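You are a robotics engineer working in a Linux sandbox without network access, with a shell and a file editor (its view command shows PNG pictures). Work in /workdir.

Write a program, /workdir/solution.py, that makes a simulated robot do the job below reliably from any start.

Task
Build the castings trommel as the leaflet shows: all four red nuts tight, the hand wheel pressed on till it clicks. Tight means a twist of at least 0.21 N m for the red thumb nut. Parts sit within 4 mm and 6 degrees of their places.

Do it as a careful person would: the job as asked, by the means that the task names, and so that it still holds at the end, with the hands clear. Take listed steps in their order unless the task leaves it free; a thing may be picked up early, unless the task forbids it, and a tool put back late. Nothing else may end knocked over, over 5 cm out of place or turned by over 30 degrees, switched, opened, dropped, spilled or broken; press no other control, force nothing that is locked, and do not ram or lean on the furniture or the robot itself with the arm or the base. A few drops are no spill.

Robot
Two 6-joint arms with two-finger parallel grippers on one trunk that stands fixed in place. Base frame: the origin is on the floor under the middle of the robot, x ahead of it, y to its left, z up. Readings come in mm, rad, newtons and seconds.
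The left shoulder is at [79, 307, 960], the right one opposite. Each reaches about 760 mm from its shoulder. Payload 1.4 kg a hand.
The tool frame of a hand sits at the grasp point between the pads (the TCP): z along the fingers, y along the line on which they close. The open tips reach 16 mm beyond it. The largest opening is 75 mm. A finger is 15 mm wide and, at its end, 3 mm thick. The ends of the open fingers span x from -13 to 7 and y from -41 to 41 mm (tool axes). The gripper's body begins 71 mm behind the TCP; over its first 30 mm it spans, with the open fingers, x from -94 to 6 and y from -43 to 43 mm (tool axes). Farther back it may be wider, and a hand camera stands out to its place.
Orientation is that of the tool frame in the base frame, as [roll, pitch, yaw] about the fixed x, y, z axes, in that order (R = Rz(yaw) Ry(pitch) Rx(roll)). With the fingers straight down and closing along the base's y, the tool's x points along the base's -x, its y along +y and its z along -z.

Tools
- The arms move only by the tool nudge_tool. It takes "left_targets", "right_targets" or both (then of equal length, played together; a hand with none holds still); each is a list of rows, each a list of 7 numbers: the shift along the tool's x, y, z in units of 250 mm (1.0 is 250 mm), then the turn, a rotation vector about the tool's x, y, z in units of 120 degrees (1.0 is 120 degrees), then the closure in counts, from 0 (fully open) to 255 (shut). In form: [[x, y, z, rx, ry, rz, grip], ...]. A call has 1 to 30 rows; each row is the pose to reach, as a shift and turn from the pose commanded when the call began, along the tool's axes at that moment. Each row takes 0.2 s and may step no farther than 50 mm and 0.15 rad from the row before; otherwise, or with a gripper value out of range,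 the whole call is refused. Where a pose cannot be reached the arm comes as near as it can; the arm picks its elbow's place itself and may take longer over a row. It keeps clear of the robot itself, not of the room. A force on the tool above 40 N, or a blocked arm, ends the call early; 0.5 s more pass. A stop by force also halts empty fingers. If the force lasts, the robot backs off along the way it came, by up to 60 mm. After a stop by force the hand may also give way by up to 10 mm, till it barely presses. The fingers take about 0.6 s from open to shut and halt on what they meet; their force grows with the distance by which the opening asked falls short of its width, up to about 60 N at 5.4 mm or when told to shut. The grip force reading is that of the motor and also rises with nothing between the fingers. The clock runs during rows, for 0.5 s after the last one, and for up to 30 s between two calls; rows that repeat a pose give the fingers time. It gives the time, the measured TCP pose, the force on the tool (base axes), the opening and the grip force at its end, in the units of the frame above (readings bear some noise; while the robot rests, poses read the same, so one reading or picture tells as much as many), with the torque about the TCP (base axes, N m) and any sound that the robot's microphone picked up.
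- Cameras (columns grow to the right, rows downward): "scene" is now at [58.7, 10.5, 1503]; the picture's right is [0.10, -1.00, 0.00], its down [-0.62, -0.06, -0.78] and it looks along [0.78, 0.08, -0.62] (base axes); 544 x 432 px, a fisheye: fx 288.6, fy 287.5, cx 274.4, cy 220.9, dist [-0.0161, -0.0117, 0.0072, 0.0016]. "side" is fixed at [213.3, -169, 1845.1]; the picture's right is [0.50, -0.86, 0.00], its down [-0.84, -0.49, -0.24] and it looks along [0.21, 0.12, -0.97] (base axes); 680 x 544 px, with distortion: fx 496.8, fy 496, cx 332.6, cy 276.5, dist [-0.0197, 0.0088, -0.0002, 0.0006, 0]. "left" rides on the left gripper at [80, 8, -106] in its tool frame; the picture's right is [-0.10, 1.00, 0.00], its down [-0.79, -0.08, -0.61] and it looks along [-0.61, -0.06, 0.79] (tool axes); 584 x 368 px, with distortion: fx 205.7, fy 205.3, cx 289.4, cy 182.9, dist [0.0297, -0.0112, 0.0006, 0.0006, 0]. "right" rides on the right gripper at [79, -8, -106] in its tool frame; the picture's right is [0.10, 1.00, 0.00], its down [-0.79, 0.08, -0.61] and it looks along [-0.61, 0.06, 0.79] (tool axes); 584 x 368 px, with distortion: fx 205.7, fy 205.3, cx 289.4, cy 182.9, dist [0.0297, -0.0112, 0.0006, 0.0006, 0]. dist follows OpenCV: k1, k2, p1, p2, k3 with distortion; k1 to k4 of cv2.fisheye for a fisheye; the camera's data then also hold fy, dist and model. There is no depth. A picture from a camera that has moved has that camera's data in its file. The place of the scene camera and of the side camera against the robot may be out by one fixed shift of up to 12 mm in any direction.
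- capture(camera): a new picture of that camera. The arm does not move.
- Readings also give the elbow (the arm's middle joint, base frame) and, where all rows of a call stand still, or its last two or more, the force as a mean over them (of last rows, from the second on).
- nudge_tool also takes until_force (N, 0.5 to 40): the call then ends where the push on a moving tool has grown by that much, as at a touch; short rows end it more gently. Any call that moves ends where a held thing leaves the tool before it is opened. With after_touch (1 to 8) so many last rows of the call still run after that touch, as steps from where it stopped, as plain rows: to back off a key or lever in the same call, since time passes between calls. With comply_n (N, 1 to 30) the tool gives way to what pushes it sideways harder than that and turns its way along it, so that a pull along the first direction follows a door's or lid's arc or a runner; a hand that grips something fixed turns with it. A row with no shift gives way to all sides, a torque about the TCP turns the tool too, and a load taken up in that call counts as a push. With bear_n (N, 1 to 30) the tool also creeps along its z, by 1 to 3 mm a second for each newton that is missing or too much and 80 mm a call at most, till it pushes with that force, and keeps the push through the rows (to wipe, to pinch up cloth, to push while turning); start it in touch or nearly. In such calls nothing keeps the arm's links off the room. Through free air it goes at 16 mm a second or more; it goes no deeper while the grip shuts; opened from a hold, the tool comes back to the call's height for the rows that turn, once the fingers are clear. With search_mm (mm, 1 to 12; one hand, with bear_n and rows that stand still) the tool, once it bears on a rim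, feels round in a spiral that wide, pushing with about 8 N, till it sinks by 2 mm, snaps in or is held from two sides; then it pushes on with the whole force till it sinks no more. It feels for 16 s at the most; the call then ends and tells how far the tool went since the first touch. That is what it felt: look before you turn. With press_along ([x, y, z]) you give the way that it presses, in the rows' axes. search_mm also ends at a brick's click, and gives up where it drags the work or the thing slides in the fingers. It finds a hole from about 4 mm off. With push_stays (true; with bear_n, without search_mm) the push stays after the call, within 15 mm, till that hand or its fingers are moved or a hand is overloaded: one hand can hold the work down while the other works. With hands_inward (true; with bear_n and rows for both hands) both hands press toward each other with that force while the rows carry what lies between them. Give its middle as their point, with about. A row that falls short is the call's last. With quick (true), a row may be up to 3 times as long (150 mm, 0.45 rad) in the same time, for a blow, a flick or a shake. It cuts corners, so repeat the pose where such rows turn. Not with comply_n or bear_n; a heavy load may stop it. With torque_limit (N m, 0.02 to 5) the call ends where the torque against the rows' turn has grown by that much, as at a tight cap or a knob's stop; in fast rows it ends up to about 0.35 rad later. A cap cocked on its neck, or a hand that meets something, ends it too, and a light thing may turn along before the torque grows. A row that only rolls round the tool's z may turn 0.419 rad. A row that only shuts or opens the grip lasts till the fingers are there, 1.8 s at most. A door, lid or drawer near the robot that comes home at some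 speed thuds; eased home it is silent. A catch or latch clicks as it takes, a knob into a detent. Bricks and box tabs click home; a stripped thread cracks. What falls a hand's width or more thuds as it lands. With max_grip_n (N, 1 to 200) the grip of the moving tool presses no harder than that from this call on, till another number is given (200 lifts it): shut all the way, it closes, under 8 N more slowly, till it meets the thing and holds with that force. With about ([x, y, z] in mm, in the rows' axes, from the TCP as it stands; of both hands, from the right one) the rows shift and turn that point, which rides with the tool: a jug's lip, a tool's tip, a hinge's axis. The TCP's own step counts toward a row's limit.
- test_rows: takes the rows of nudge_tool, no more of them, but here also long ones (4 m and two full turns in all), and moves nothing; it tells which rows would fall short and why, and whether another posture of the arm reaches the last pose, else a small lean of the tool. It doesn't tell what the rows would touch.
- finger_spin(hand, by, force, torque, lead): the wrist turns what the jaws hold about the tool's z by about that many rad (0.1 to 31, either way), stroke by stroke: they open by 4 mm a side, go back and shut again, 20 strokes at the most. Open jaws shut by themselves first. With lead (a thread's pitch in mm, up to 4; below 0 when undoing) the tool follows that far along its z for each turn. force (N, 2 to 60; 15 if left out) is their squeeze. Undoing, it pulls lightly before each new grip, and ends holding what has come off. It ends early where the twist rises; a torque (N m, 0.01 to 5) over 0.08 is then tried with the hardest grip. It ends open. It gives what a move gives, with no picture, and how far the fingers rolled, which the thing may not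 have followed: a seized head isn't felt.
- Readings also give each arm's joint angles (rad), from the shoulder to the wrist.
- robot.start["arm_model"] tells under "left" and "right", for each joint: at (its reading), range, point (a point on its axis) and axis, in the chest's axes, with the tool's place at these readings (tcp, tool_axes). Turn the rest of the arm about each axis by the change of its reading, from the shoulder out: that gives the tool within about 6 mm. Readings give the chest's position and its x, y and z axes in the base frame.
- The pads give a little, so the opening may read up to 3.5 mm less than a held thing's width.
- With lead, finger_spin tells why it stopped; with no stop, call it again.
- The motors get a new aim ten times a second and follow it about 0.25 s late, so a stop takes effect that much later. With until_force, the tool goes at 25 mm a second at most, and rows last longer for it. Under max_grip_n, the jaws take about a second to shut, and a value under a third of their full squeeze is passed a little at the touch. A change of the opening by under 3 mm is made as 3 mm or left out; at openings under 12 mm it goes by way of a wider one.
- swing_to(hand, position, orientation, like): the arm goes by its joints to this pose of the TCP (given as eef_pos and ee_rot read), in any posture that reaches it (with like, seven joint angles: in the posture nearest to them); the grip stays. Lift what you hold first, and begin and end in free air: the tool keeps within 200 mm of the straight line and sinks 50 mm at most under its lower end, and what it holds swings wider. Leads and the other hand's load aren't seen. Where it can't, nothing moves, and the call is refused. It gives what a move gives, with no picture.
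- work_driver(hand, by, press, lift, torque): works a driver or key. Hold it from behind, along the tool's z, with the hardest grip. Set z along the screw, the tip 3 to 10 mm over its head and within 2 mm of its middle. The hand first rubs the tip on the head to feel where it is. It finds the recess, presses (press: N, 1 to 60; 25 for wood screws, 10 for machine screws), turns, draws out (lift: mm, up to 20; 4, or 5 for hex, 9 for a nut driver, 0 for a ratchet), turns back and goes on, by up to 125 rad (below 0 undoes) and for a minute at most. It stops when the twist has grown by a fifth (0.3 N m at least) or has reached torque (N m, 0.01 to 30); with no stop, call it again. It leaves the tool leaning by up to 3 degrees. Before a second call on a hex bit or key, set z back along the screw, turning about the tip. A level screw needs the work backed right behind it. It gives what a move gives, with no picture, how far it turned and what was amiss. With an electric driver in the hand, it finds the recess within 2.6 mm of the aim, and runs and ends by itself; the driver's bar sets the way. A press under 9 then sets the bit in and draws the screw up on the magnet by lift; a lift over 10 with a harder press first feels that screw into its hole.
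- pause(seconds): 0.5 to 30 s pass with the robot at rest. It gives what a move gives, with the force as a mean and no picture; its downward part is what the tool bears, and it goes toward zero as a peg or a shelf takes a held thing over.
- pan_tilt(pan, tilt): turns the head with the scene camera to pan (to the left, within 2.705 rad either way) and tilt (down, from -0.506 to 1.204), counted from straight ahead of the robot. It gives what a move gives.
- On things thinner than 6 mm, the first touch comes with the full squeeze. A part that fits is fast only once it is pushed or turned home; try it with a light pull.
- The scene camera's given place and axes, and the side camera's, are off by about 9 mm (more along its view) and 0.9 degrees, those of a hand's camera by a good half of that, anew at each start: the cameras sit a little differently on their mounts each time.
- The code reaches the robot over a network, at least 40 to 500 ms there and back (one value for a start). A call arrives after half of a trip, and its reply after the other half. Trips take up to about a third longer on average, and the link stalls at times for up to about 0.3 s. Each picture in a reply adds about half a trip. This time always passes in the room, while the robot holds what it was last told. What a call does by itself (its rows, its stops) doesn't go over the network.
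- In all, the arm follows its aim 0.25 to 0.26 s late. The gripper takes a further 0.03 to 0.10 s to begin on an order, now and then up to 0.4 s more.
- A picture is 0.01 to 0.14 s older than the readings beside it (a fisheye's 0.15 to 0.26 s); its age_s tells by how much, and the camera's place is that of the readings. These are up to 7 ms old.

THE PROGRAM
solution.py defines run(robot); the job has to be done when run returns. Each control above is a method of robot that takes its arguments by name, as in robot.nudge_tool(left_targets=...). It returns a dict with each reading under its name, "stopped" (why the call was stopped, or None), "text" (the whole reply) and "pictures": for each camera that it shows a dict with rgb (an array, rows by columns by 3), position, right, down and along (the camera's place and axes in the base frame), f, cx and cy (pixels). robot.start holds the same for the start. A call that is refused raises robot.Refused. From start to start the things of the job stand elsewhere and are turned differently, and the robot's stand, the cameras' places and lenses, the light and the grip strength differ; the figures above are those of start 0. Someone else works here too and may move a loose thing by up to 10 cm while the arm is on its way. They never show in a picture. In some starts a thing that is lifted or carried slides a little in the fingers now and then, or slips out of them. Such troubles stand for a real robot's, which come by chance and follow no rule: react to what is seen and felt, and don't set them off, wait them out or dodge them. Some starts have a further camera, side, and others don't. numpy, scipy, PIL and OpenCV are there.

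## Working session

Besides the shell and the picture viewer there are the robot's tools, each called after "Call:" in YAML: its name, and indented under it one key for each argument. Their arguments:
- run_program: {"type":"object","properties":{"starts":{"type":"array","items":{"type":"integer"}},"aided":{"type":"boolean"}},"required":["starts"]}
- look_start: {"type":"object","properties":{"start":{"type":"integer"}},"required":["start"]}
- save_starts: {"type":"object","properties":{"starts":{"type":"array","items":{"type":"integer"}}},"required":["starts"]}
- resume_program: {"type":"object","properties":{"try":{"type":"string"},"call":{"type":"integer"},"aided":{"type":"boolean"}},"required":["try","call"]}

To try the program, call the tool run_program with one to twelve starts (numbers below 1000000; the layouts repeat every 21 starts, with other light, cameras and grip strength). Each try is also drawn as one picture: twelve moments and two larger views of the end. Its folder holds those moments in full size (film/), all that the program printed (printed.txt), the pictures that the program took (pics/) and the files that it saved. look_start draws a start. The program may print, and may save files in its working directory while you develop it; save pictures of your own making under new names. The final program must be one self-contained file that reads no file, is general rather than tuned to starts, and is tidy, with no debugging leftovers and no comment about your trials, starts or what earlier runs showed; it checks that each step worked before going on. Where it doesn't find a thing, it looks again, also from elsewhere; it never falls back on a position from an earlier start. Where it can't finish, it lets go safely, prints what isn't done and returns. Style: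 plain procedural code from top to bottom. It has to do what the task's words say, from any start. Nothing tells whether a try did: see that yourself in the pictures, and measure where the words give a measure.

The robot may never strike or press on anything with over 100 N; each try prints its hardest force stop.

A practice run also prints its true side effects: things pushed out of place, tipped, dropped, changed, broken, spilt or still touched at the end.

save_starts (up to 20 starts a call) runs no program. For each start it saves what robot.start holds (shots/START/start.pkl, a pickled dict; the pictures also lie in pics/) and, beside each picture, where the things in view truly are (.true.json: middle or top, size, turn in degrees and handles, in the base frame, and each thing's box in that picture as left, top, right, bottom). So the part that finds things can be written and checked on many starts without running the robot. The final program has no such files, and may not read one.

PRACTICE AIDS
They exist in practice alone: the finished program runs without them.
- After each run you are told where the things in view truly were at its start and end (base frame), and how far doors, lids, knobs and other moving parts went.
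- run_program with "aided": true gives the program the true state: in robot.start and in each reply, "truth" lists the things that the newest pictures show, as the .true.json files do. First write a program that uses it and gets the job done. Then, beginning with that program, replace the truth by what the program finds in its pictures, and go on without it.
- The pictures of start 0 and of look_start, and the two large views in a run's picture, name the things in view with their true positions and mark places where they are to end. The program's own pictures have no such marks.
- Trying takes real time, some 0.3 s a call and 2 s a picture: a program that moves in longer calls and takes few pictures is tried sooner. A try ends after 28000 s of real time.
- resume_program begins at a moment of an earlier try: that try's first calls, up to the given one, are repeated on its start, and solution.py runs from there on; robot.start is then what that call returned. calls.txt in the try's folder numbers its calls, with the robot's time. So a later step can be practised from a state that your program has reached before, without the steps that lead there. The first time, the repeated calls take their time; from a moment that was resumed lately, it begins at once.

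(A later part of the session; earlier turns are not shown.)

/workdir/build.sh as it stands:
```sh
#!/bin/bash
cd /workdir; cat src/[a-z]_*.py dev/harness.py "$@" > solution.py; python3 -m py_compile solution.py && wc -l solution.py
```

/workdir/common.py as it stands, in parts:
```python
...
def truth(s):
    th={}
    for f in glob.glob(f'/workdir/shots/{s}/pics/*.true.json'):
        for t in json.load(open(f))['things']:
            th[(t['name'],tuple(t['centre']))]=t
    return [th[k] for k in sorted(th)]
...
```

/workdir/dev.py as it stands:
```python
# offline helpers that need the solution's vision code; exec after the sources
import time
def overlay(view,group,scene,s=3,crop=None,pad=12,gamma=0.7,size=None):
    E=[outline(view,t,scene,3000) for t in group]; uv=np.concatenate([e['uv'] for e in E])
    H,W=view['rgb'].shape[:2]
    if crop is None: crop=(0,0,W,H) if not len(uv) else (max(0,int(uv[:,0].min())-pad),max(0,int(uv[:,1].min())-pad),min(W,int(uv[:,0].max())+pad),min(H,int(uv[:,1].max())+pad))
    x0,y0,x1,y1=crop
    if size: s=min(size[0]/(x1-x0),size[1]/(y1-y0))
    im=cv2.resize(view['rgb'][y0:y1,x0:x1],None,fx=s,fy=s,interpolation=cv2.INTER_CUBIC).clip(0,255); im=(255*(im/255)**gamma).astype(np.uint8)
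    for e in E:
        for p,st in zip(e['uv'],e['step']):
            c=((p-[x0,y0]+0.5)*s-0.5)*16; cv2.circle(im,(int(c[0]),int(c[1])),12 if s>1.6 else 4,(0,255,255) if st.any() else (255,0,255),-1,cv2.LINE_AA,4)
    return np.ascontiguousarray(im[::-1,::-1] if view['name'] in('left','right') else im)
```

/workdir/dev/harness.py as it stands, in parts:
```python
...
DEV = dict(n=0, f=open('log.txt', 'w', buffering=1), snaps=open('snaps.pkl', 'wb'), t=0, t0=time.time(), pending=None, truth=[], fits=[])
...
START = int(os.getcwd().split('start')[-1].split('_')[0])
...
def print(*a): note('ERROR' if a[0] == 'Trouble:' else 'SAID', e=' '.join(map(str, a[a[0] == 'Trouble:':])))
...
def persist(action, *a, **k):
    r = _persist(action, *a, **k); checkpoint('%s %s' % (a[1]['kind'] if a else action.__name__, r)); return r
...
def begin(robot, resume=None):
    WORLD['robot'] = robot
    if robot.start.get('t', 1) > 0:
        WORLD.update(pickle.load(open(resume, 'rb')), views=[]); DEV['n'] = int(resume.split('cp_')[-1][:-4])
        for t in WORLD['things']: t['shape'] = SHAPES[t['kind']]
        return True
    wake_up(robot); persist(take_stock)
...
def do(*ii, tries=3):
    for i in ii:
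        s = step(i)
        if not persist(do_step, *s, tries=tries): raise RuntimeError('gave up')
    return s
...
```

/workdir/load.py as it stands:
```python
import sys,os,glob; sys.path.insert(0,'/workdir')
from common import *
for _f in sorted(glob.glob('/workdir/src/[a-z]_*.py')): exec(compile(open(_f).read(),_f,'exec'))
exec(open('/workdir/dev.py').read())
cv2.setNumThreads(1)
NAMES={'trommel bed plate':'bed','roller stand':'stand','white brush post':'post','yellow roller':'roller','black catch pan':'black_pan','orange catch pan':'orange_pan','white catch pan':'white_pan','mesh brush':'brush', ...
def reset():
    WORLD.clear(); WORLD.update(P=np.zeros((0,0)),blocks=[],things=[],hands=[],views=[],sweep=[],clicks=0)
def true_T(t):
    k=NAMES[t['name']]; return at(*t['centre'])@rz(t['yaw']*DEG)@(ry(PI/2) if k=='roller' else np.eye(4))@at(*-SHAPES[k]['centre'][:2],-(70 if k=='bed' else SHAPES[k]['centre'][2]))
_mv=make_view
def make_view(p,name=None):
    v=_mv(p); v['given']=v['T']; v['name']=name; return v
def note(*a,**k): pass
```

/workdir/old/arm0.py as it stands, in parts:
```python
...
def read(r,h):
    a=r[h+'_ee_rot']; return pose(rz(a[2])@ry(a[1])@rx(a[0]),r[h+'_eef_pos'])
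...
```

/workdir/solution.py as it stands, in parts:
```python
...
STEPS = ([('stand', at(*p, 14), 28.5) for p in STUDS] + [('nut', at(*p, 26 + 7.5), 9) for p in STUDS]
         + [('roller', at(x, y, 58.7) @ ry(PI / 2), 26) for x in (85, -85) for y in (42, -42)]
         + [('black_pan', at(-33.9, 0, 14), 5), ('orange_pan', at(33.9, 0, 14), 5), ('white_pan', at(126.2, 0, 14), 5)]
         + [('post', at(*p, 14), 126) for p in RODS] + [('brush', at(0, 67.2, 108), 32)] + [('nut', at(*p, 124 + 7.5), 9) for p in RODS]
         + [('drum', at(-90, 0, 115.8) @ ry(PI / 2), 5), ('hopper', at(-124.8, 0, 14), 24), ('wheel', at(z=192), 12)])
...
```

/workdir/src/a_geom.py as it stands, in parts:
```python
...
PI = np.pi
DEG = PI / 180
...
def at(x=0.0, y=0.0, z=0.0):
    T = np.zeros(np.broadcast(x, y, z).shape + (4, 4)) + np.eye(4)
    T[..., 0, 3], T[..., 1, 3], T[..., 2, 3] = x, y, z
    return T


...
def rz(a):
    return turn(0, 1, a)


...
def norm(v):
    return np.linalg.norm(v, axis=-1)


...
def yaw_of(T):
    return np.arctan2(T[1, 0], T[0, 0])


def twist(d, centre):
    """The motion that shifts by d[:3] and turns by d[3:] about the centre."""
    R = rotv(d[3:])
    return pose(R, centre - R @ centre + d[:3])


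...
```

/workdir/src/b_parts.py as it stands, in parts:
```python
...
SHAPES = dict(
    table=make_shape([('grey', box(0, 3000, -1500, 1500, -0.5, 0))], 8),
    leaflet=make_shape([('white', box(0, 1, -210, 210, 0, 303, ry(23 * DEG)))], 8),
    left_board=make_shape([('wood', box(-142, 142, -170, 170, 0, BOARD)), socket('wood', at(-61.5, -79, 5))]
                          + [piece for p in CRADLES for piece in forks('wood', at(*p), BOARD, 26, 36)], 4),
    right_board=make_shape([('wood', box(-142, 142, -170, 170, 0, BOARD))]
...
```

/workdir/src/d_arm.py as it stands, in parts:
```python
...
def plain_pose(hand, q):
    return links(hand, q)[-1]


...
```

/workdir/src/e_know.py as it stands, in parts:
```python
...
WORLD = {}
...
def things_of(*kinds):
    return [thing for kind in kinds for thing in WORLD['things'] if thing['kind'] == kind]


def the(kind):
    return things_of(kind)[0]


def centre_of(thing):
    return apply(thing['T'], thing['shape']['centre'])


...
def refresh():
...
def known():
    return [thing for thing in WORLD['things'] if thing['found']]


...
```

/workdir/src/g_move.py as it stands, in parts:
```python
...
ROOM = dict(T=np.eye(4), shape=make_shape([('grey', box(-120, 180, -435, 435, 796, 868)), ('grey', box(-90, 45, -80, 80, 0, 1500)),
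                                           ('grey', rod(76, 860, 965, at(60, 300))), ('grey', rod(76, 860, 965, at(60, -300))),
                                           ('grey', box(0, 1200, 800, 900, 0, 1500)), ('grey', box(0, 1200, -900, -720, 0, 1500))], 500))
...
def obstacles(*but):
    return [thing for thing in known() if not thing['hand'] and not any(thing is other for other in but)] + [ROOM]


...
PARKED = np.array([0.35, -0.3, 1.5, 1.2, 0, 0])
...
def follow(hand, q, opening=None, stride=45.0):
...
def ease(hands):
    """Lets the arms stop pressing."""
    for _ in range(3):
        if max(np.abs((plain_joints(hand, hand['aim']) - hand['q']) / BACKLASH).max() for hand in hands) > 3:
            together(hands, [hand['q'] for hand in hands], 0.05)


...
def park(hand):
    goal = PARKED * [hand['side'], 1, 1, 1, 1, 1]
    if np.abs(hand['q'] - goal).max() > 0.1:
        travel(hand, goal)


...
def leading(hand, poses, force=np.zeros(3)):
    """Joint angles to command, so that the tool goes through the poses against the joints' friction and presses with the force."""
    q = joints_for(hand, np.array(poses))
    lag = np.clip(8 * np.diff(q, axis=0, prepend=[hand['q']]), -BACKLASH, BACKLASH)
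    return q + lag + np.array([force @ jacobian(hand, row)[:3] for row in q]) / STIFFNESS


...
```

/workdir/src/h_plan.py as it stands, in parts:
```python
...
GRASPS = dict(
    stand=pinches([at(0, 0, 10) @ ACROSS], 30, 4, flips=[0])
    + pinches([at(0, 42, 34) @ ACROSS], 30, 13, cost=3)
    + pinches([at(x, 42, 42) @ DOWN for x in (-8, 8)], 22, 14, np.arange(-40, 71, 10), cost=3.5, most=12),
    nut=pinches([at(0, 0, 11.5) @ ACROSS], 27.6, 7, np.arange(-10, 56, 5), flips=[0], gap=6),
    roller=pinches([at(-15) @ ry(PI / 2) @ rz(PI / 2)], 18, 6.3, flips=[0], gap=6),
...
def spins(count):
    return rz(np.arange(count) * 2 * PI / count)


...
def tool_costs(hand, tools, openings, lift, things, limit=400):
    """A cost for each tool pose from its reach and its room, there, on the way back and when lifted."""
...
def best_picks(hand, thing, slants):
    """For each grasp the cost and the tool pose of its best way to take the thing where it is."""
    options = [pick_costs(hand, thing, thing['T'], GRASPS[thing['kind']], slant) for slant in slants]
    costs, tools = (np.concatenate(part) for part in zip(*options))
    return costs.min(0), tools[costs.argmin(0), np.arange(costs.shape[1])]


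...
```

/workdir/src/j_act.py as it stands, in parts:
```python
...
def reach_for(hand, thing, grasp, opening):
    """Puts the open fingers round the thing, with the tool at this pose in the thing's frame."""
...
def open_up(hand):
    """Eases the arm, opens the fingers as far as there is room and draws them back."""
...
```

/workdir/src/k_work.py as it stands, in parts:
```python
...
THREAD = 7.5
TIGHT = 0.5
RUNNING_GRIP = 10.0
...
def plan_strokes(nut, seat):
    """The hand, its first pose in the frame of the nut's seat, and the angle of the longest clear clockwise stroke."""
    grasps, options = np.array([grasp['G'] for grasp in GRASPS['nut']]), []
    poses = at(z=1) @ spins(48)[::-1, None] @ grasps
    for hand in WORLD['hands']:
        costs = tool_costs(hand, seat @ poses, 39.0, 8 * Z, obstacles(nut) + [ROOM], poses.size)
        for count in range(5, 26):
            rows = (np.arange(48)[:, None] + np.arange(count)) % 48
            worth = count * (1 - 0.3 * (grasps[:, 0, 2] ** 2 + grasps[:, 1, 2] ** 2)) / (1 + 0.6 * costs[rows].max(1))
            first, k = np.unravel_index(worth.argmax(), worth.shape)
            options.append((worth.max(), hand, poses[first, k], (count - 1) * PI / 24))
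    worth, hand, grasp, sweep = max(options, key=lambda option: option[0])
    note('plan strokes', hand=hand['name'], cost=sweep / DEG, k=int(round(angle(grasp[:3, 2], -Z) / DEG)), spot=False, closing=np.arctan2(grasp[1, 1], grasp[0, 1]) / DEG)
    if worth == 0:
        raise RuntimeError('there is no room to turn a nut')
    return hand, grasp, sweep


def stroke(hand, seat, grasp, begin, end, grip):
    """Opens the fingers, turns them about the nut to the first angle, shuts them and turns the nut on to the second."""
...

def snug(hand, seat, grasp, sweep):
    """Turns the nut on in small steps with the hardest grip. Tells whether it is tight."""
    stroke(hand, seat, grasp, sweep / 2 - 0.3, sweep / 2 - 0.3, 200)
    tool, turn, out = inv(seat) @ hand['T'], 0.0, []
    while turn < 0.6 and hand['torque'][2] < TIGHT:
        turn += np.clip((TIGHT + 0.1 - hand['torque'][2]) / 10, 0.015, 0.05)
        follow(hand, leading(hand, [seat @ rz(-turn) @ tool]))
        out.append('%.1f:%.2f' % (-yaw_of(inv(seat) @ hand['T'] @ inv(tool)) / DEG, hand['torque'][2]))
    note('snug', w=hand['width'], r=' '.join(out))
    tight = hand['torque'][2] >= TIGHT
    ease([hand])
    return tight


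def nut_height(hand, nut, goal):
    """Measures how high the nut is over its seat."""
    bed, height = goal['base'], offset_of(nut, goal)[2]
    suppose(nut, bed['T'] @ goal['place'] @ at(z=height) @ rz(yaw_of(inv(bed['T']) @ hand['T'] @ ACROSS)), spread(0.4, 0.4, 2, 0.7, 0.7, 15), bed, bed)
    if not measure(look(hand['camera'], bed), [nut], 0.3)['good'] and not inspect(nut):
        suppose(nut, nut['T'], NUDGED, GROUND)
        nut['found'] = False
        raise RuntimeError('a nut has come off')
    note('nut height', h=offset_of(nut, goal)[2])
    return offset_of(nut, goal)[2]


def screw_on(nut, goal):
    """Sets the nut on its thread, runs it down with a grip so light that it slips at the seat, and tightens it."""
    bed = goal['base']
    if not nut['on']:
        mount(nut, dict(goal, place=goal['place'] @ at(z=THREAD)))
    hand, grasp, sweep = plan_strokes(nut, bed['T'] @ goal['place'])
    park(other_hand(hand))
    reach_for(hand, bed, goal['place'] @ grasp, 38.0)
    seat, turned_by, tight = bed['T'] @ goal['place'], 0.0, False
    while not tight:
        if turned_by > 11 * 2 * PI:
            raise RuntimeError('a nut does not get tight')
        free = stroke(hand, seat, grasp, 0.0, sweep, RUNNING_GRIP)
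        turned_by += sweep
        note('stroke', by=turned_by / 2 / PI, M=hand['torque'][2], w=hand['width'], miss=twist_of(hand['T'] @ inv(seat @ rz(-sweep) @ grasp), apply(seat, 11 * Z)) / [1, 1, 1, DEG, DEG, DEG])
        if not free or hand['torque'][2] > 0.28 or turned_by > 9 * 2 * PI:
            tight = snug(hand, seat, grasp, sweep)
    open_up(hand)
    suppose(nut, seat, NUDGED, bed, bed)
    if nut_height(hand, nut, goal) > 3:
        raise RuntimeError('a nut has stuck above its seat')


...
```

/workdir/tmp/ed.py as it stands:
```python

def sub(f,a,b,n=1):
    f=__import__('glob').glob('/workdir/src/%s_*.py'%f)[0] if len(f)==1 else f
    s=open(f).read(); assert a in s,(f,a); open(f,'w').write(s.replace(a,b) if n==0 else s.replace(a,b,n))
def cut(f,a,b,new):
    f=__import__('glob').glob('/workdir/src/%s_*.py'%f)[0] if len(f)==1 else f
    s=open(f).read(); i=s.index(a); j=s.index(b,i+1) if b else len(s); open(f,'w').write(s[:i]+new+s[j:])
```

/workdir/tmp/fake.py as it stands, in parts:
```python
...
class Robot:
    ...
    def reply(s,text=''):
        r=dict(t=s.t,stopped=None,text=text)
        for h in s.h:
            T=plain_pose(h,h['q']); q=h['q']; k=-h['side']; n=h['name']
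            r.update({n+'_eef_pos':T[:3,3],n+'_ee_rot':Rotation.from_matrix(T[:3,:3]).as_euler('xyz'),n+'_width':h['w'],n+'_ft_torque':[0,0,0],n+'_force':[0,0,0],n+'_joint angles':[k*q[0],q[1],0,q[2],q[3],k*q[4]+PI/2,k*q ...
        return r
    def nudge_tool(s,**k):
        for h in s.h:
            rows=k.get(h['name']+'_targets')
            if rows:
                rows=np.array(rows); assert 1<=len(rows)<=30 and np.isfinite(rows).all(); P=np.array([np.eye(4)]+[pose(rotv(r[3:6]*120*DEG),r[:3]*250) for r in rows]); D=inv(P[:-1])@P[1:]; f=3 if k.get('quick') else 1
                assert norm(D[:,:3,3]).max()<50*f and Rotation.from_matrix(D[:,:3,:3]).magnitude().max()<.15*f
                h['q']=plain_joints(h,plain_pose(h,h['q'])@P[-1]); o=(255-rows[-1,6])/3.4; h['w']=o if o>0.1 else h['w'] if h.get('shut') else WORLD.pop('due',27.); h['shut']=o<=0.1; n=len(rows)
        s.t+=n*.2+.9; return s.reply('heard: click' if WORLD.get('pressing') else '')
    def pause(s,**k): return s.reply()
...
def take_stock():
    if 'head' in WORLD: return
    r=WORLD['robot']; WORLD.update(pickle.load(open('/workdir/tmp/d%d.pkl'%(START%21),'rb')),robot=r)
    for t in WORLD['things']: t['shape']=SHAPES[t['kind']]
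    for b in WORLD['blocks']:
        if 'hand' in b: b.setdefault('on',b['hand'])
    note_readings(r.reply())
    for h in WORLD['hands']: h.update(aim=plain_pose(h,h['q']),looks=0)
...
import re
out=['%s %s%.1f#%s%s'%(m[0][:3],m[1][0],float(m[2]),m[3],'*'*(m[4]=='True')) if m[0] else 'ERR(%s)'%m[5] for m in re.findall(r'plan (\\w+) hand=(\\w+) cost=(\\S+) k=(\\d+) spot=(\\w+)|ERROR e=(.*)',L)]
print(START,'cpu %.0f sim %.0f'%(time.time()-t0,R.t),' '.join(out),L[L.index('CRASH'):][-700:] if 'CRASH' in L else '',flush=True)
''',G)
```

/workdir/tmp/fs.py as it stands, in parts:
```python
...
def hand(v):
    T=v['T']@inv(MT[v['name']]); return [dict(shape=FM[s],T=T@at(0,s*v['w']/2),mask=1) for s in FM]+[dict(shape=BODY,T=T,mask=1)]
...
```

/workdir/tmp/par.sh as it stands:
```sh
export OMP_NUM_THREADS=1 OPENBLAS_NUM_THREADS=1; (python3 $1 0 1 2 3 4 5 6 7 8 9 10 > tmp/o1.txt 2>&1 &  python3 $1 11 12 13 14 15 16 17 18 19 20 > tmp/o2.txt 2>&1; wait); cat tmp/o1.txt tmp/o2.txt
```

```bash
cd /workdir && python3 - <<'E'
exec(open('/workdir/tmp/ed.py').read())
f='/workdir/tmp/fake.py'
sub(f,"n+'_ft_torque':[0,0,0]","n+'_ft_torque':[0,0,0.6*(DEV.get('strokes',0)>2)]")
sub(f,"WORLD.pop('due',27.)","WORLD.pop('due',9.)")
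sub(f,"'heard: click' if WORLD.get('pressing') else ''","'heard: click' if len([a for a in k if 'targets' in a])>1 else ''")
sub(f,"    def nudge_tool(s,**k):\n","    def nudge_tool(s,**k):\n        DEV['strokes']=DEV.get('strokes',0)+1 if k.get('quick') else 0 if 'max_grip_n' in k else DEV.get('strokes',0)\n")
sub(f,"    if 'head' in WORLD: return\n","    if WORLD.get('stocked'): return [park(h) for h in WORLD['hands']]\n")
sub(f,"robot=r)\n","robot=r,stocked=True); WORLD['head']=[b for b in WORLD['blocks'] if b.get('name')=='scene'][0]\n")
sub(f,"if m[0] else 'ERR(%s)'%m[5]","if m[0] else 'ERR(%s)'%m[5] if m[5] else 'D(%s)'%m[6].replace('gap=','').replace('tilts=','')")
sub(f,"|ERROR e=(.*)'","|ERROR e=(.*)|drag option cost=(.*)'")
E
cat > dev/x4.py <<'E'
def experiment(robot):
    begin(robot); persist(place_bed, tries=1)
E
./build.sh dev/x4.py; time sh tmp/par.sh tmp/fake.py
```

```text
2117 solution.py
Traceback (most recent call last):
  File "/workdir/tmp/fake.py", line 6, in <module>
        exec('''
        ~~~~^^^^
  File "<string>", line 47, in <module>
TypeError: print() got an unexpected keyword argument 'flush'
Traceback (most recent call last):
  File "/workdir/tmp/fake.py", line 6, in <module>
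        exec('''
        ~~~~^^^^
  File "<string>", line 47, in <module>
TypeError: print() got an unexpected keyword argument 'flush'
real	0m3.838s
user	0m4.439s
sys	0m0.439s
```

```bash
cd /workdir && sed -i "s/^print(START/__import__('builtins').print(START/" tmp/fake.py; time sh tmp/par.sh tmp/fake.py | cut -c1-420
```

```text
0 cpu 3 sim 56 D(0.00 65.83 [30. 40.]) 
1 cpu 4 sim 86 sta l0.0#4 D(0.00 64.35 [30. 40.]) 
2 cpu 3 sim 55 D(0.00 63.96 [30. 40.]) 
3 cpu 3 sim 51 D(0.00 63.95 [30. 40.]) 
4 cpu 3 sim 56 D(0.00 65.74 [30. 40.]) 
5 cpu 3 sim 54 D(0.00 55.94 [30. 30.]) 
6 cpu 6 sim 120 sta l0.0#4 nut r0.4#5 D(0.00 64.35 [30. 40.]) 
7 cpu 8 sim 134 nut r0.4#5 D(2.32 55.30 [50. 40.]) D(0.00 55.40 [30. 30.]) 
8 cpu 14 sim 192 sta l0.0#4 nut r0.4#7 D(4.07 33.51 [50. 50.]) D(2.63 52.59 [50. 50.]) D(0.12 58.14 [30. 50.]) D(0.00 56.27 [20. 40.]) 
9 cpu 7 sim 125 sta l0.0#4 nut r0.4#7 D(1.53 62.93 [50. 40.]) 
10 cpu 7 sim 125 nut r0.4#5 D(1.43 39.68 [50. 50.]) D(0.00 55.14 [30. 30.]) 
11 cpu 0 sim 3  
12 cpu 0 sim 3  
13 cpu 5 sim 91 sta l3.5#36 D(0.58 47.33 [40. 50.]) 
14 cpu 3 sim 56 D(0.00 65.89 [30. 40.]) 
15 cpu 8 sim 129 sta l0.0#4 D(0.43 61.44 [50. 40.]) D(0.00 64.98 [30. 40.]) 
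16 cpu 6 sim 90 D(0.12 56.15 [40. 30.]) D(0.00 68.25 [40. 30.]) 
17 cpu 3 sim 63 D(0.28 67.32 [30. 40.]) 
18 cpu 5 sim 105 D(3.46 27.98 [30. 50.]) D(0.00 64.98 [30. 40.]) 
19 cpu 4 sim 65 D(0.25 67.06 [30. 40.]) 
20 cpu 3 sim 62 D(0.23 59.60 [50. 50.]) 
real	1m6.408s
user	1m41.869s
sys	0m4.196s
```

```bash
cd /workdir && cat > dev/x4.py <<'E'
def creep_test(s):
    _, nut, goal = s; bed = the('bed'); hand, grasp, sweep = plan_strokes(nut, bed['T'] @ goal['place'])
    reach_for(hand, bed, goal['place'] @ rz(-sweep / 2) @ grasp, 38.0); seat = bed['T'] @ goal['place']
    for way, n in ((-1, 14), (1, 28), (1, 28)):
        a = sweep / 2 - 0.3 * way; stroke(hand, seat, grasp, a, a, 200); tool = inv(seat) @ hand['T']; out = []
        for k in range(1, n):
            follow(hand, leading(hand, [seat @ rz(-0.03 * k * way) @ tool]))
            out.append('%.0f:%.0f' % (-yaw_of(inv(seat) @ hand['T'] @ inv(tool)) / DEG, 100 * hand['torque'][2]))
            if hand['torque'][2] > 2.2: break
        note('creep', w=hand['width'], r=' '.join(out)); top = hand['torque'][2]; ease([hand])
        if top > 2.2: break
    open_up(hand)
def experiment(robot):
    global RUNNING_GRIP, STRIDE
    begin(robot)
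    if START < 21: persist(place_bed, tries=2); do(0, 1, 8, 17)
    if START in (33, 54, 75, 117):
        RUNNING_GRIP, STRIDE = {33: (8, 0.24), 54: (14, 0.24), 75: (10, 0.34), 117: (20, 0.3)}[START]
        creep_test(do(*{33: (0, 2), 54: (1, 3), 75: (0, 2), 117: (11, 12, 13, 15)}[START]))
    if START in (180, 201): do(0, 1, 4, 5, 6, 7, 16); do(18, tries=1)
    persist(clear_hands)
E
./build.sh dev/x4.py; export OMP_NUM_THREADS=1 OPENBLAS_NUM_THREADS=1; (python3 tmp/fake.py 33 54 117 180 7 & python3 tmp/fake.py 8 10 15 18 19; wait) | cut -c1-900; grep 'plan strokes' /tmp/fk_start{33,54,117}/log.txt
```

```text
2136 solution.py
33 cpu 4 sim 208 sta l0.7#5 nut l0.5#8 str l60.0#20 str l60.0#20 
54 cpu 3 sim 205 sta l0.7#5 nut l0.5#8 str l60.0#20 str l60.0#20 
117 cpu 3 sim 331 pos l0.3#7 pos r0.3#7 bru r1.9#18 nut l0.5#8 str l120.0#50 str l120.0#50 
8 cpu 16 sim 377 sta l0.0#4 nut r0.4#7 D(4.07 33.51 [50. 50.]) D(2.63 52.59 [50. 50.]) D(0.12 58.14 [30. 50.]) D(0.00 56.27 [20. 40.]) sta l0.6#5 sta l0.6#5 bla r0.1#26 hop l0.0#19 
180 cpu 6 sim 358 sta l0.7#5 sta l3.5#47 rol l0.1#7 rol l0.1#7 rol l0.1#7 rol l0.1#7 dru l1.7#1 whe r0.6#2 
10 cpu 11 sim 346 nut r0.4#5 D(1.43 39.68 [50. 50.]) D(0.00 55.14 [30. 30.]) sta l0.6#5 sta l12.5#40* sta l0.7#5 bla r0.0#15 hop l0.5#10 
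7 cpu 12 sim 339 nut r0.4#5 D(2.32 55.30 [50. 40.]) D(0.00 55.40 [30. 30.]) sta l0.6#5 sta l6.0#1* sta l0.6#5 bla r0.0#5 hop l0.0#7 
15 cpu 12 sim 318 sta l0.0#4 D(0.43 61.44 [50. 40.]) D(0.00 64.98 [30. 40.]) sta l0.6#5 sta l1.6#6 bla r0.0#15 hop l0.7#18 
18 cpu 8 sim 243 D(3.46 27.98 [30. 50.]) D(0.00 64.98 [30. 40.]) sta l0.6#5 sta l0.6#5 bla r0.3#96 hop linf#0 ERR(no grasp takes the hopper to its place) hop linf#0 ERR(no grasp takes the hopper to its place) hop linf#0 ERR(no grasp takes the hopper to its place) CRASH e=Traceback (most recent call last):
  File "solution.py", line 2113, in run
    try: experiment(robot)
         ~~~~~~~~~~^^^^^^^
  File "solution.py", line 2131, in experiment
    if START < 21: persist(place_bed, tries=2); do(0, 1, 8, 17)
                                                ~~^^^^^^^^^^^^^
  File "solution.py", line 2109, in do
    if not persist(do_step, *s, tries=tries): raise RuntimeError('gave up')
                                              ^^^^^^^^^^^^^^^^^^^^^^^^^^^^^
RuntimeError: gave up


19 cpu 9 sim 249 D(0.25 67.06 [30. 40.]) sta l3.5#47 sta l3.0#23 bla r0.3#136 hop l0.0#20 
/tmp/fk_start33/log.txt:  41    84 plan strokes hand=left cost=60.00 k=20 spot=False closing=-150.00
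/tmp/fk_start33/log.txt:  52   112 plan strokes hand=left cost=60.00 k=20 spot=False closing=-150.00
/tmp/fk_start54/log.txt:  41    81 plan strokes hand=left cost=60.00 k=20 spot=False closing=-150.00
/tmp/fk_start54/log.txt:  52   108 plan strokes hand=left cost=60.00 k=20 spot=False closing=-150.00
/tmp/fk_start117/log.txt:  87   202 plan strokes hand=left cost=120.00 k=50 spot=False closing=-150.00
/tmp/fk_start117/log.txt:  98   231 plan strokes hand=left cost=120.00 k=50 spot=False closing=-150.00
```

```bash
cd /workdir && export OMP_NUM_THREADS=1 OPENBLAS_NUM_THREADS=1; cat > tmp/w.py <<'E'
exec(open('/workdir/load.py').read())
np.set_printoptions(precision=2,suppress=True,linewidth=200)
def loadw(s,bx=None):
    reset(); WORLD.update(pickle.load(open('/workdir/tmp/d%d.pkl'%s if isinstance(s,int) else s,'rb')))
    for t in WORLD['things']: t['shape']=SHAPES[t['kind']]
    for b in WORLD['blocks']:
        if 'hand' in b: b.setdefault('on',b['hand'])
    if isinstance(s,int):
        for h in WORLD['hands']: h['q']=PARKED*[h['side'],1,1,1,1,1]; h['aim']=plain_pose(h,h['q'])
    if bx: b=the('bed'); b['local']=at(bx,(the('left_board')['T'][1,3]+the('right_board')['T'][1,3])/2,b['T'][2,3])@rz(-PI/2)
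    refresh()
def built(n):
    for a,kind,place,e in STEPS[:n]:
        t=[t for t in things_of(kind) if not t['on']][0]; t.update(on=the('drum' if kind=='wheel' else 'bed'),local=place,found=True); refresh()
    return t
E
cat > tmp/t1.py <<'E'
exec(open('/workdir/tmp/w.py').read())
for s,bx in ((12,None),(11,None),(3,410),(0,420),(15,420),(20,430),(3,380)):
  for n in (3,4,15,16):
    loadw(s,bx); nut=built(n); grasps=np.array([g['G'] for g in GRASPS['nut']]); poses=at(z=1)@spins(48)[::-1,None]@grasps; best=np.zeros(len(grasps))
    for hand in WORLD['hands']:
        c=tool_costs(hand,nut['T']@poses,39.,8*Z,obstacles(nut)+[ROOM],poses.size)
        for count in range(5,26):
            rows=(np.arange(48)[:,None]+np.arange(count))%48; best=np.maximum(best,(c[rows].max(1).min(0)<0.8)*(count-1)*7.5)
    if n!=3: print(s,n,nut['T'][:2,3].round(),best.astype(int)[2:])
for s in (18,6):
    loadw(s,420); h=the('hopper'); print(centre_of(h),h['T'][:3],[ (t['kind'],centre_of(t).round()) for t in known() if 0<norm(centre_of(t)-centre_of(h))<220])
    for hand in WORLD['hands']:
        c,_=best_picks(hand,h,[0,.2,-.2,.4,-.4]); print(np.sort(c)[:5],np.argsort(c)[:5])
E
python3 tmp/t1.py
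```

```text
12 4 [454. -21.] [ 0  0  0  0 45 30  0  0  0  0  0  0]
12 15 [532. 107.] [  0   0   0 105 135 142 150 150 150 150 150 150]
12 16 [530.  17.] [  0   0   0   0   0  75 105 112 120 127 135 135]
11 4 [454. -64.] [ 0  0  0  0 45 30  0  0  0  0  0  0]
11 15 [527.  67.] [  0   0   0   0   0  82 105 120 120 127 135 135]
11 16 [529. -23.] [  0   0   0   0   0  30  75 105 105 120 120 120]
3 4 [410. 100.] [ 0  0  0  0 45 30  0  0  0  0  0  0]
3 15 [486. 230.] [ 90 180 180 180 180 180 172 172 165 157 157 157]
3 16 [486. 140.] [ 37 180 180 180 172 165 165 165 165 157 150 150]
0 4 [ 420. -101.] [ 0  0  0  0 45 30  0  0  0  0  0  0]
0 15 [496.  29.] [  0   0   0   0   0  82 112 120 127 127 127 135]
0 16 [496. -61.] [  0   0   0 105 135 150 150 150 150 150 150 150]
15 4 [ 420. -102.] [ 0  0  0  0 45 30  0  0  0  0  0  0]
15 15 [496.  28.] [  0   0   0   0   0  82 112 120 127 127 127 135]
15 16 [496. -62.] [  0   0   0   0  67 105 120 127 135 135 142 142]
20 4 [430.  13.] [ 0  0  0  0 45 30  0  0  0  0  0  0]
20 15 [506. 143.] [  0   0 142 150 157 157 157 150 150 150 150 150]
20 16 [506.  53.] [  0   0   0   0  97 112 127 135 142 142 142 142]
3 4 [380. 100.] [ 0  0  0  0 45 30  0  0  0  0  0  0]
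3 15 [456. 230.] [180 180 180 180 180 180 180 180 172 165 157 157]
3 16 [456. 140.] [ 97 180 180 180 180 180 172 172 165 157 157 157]
[781.2  492.19 764.91] [[  0.28   0.22   0.93 720.47]
 [ -0.96   0.03   0.28 473.89]
 [  0.04  -0.97   0.22 750.58]] [('drum', array([665., 600., 850.])), ('roller', array([622., 384., 769.]))]
[inf inf inf inf inf] [0 1 2 3 4]
[inf inf inf inf inf] [0 1 2 3 4]
[366.35 581.15 764.35] [[ -0.6    0.22  -0.77 416.59]
 [ -0.8   -0.1    0.59 542.77]
 [  0.05   0.97   0.23 749.18]] []
[1.64 1.82 1.86 2.04 2.06] [57 58 33 32 59]
[inf inf inf inf inf] [0 1 2 3 4]
```

```bash
cd /workdir && python3 - <<'E'
exec(open('/workdir/tmp/ed.py').read())
sub('k',"(1 - 0.3 * (grasps[:, 0, 2]","(1 - 1.3 * (grasps[:, 0, 2]")
cut('k',"def snug(","def nut_height(",'''def creep(hand, seat, grasp, sweep, most):
    """Turns the nut on in small steps with the hardest grip, at most till the twist reads this much. Returns the twist."""
    stroke(hand, seat, grasp, sweep / 2 - 0.3, sweep / 2 - 0.3, 200)
    tool, turn, out = inv(seat) @ hand['T'], 0.0, []
    while turn < 0.6 and hand['torque'][2] < most:
        turn += np.clip((most + 0.15 - hand['torque'][2]) / 10, 0.02, 0.06)
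        follow(hand, leading(hand, [seat @ rz(-turn) @ tool]))
        out.append('%.0f:%.0f' % (-yaw_of(inv(seat) @ hand['T'] @ inv(tool)) / DEG, 100 * hand['torque'][2]))
    note('snug', w=hand['width'], r=' '.join(out))
    reading = hand['torque'][2]
    ease([hand])
    return reading


''')
sub('k',"TIGHT = 0.5","TIGHT = 0.42")
sub('k',"    while not tight:\n","    friction = np.clip(creep(hand, seat, grasp, sweep, TIGHT), 0.05, 0.3)\n    while not tight:\n")
sub('k',"hand['torque'][2] > 0.28 or","hand['torque'][2] > friction + 0.17 or")
sub('k',"tight = snug(hand, seat, grasp, sweep)","tight = creep(hand, seat, grasp, sweep, friction + TIGHT) >= friction + TIGHT")
E
./build.sh dev/x4.py; export OMP_NUM_THREADS=1 OPENBLAS_NUM_THREADS=1; python3 tmp/fake.py 33 117 | cut -c1-900; python3 - <<'E'
import sys; sys.path.insert(0,'/workdir')
from common import *
for s in (18,39,6,27): print([ (t['centre'],t.get('tilt')) for t in truth(s) if 'hopper' in t['name']])
E
```

```text
2137 solution.py
33 cpu 4 sim 219 sta l0.7#5 nut l0.5#8 str l60.0#20 str l60.0#20 
117 cpu 3 sim 342 pos l0.3#7 pos r0.3#7 bru r1.9#18 nut l0.5#8 str l105.0#35 str l105.0#35 
[([747.0, 492.0, 764.0], 76)]
[([747.0, 492.0, 764.0], 76)]
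[([366.0, 575.0, 764.0], 76)]
[([366.0, 575.0, 764.0], 76)]
```

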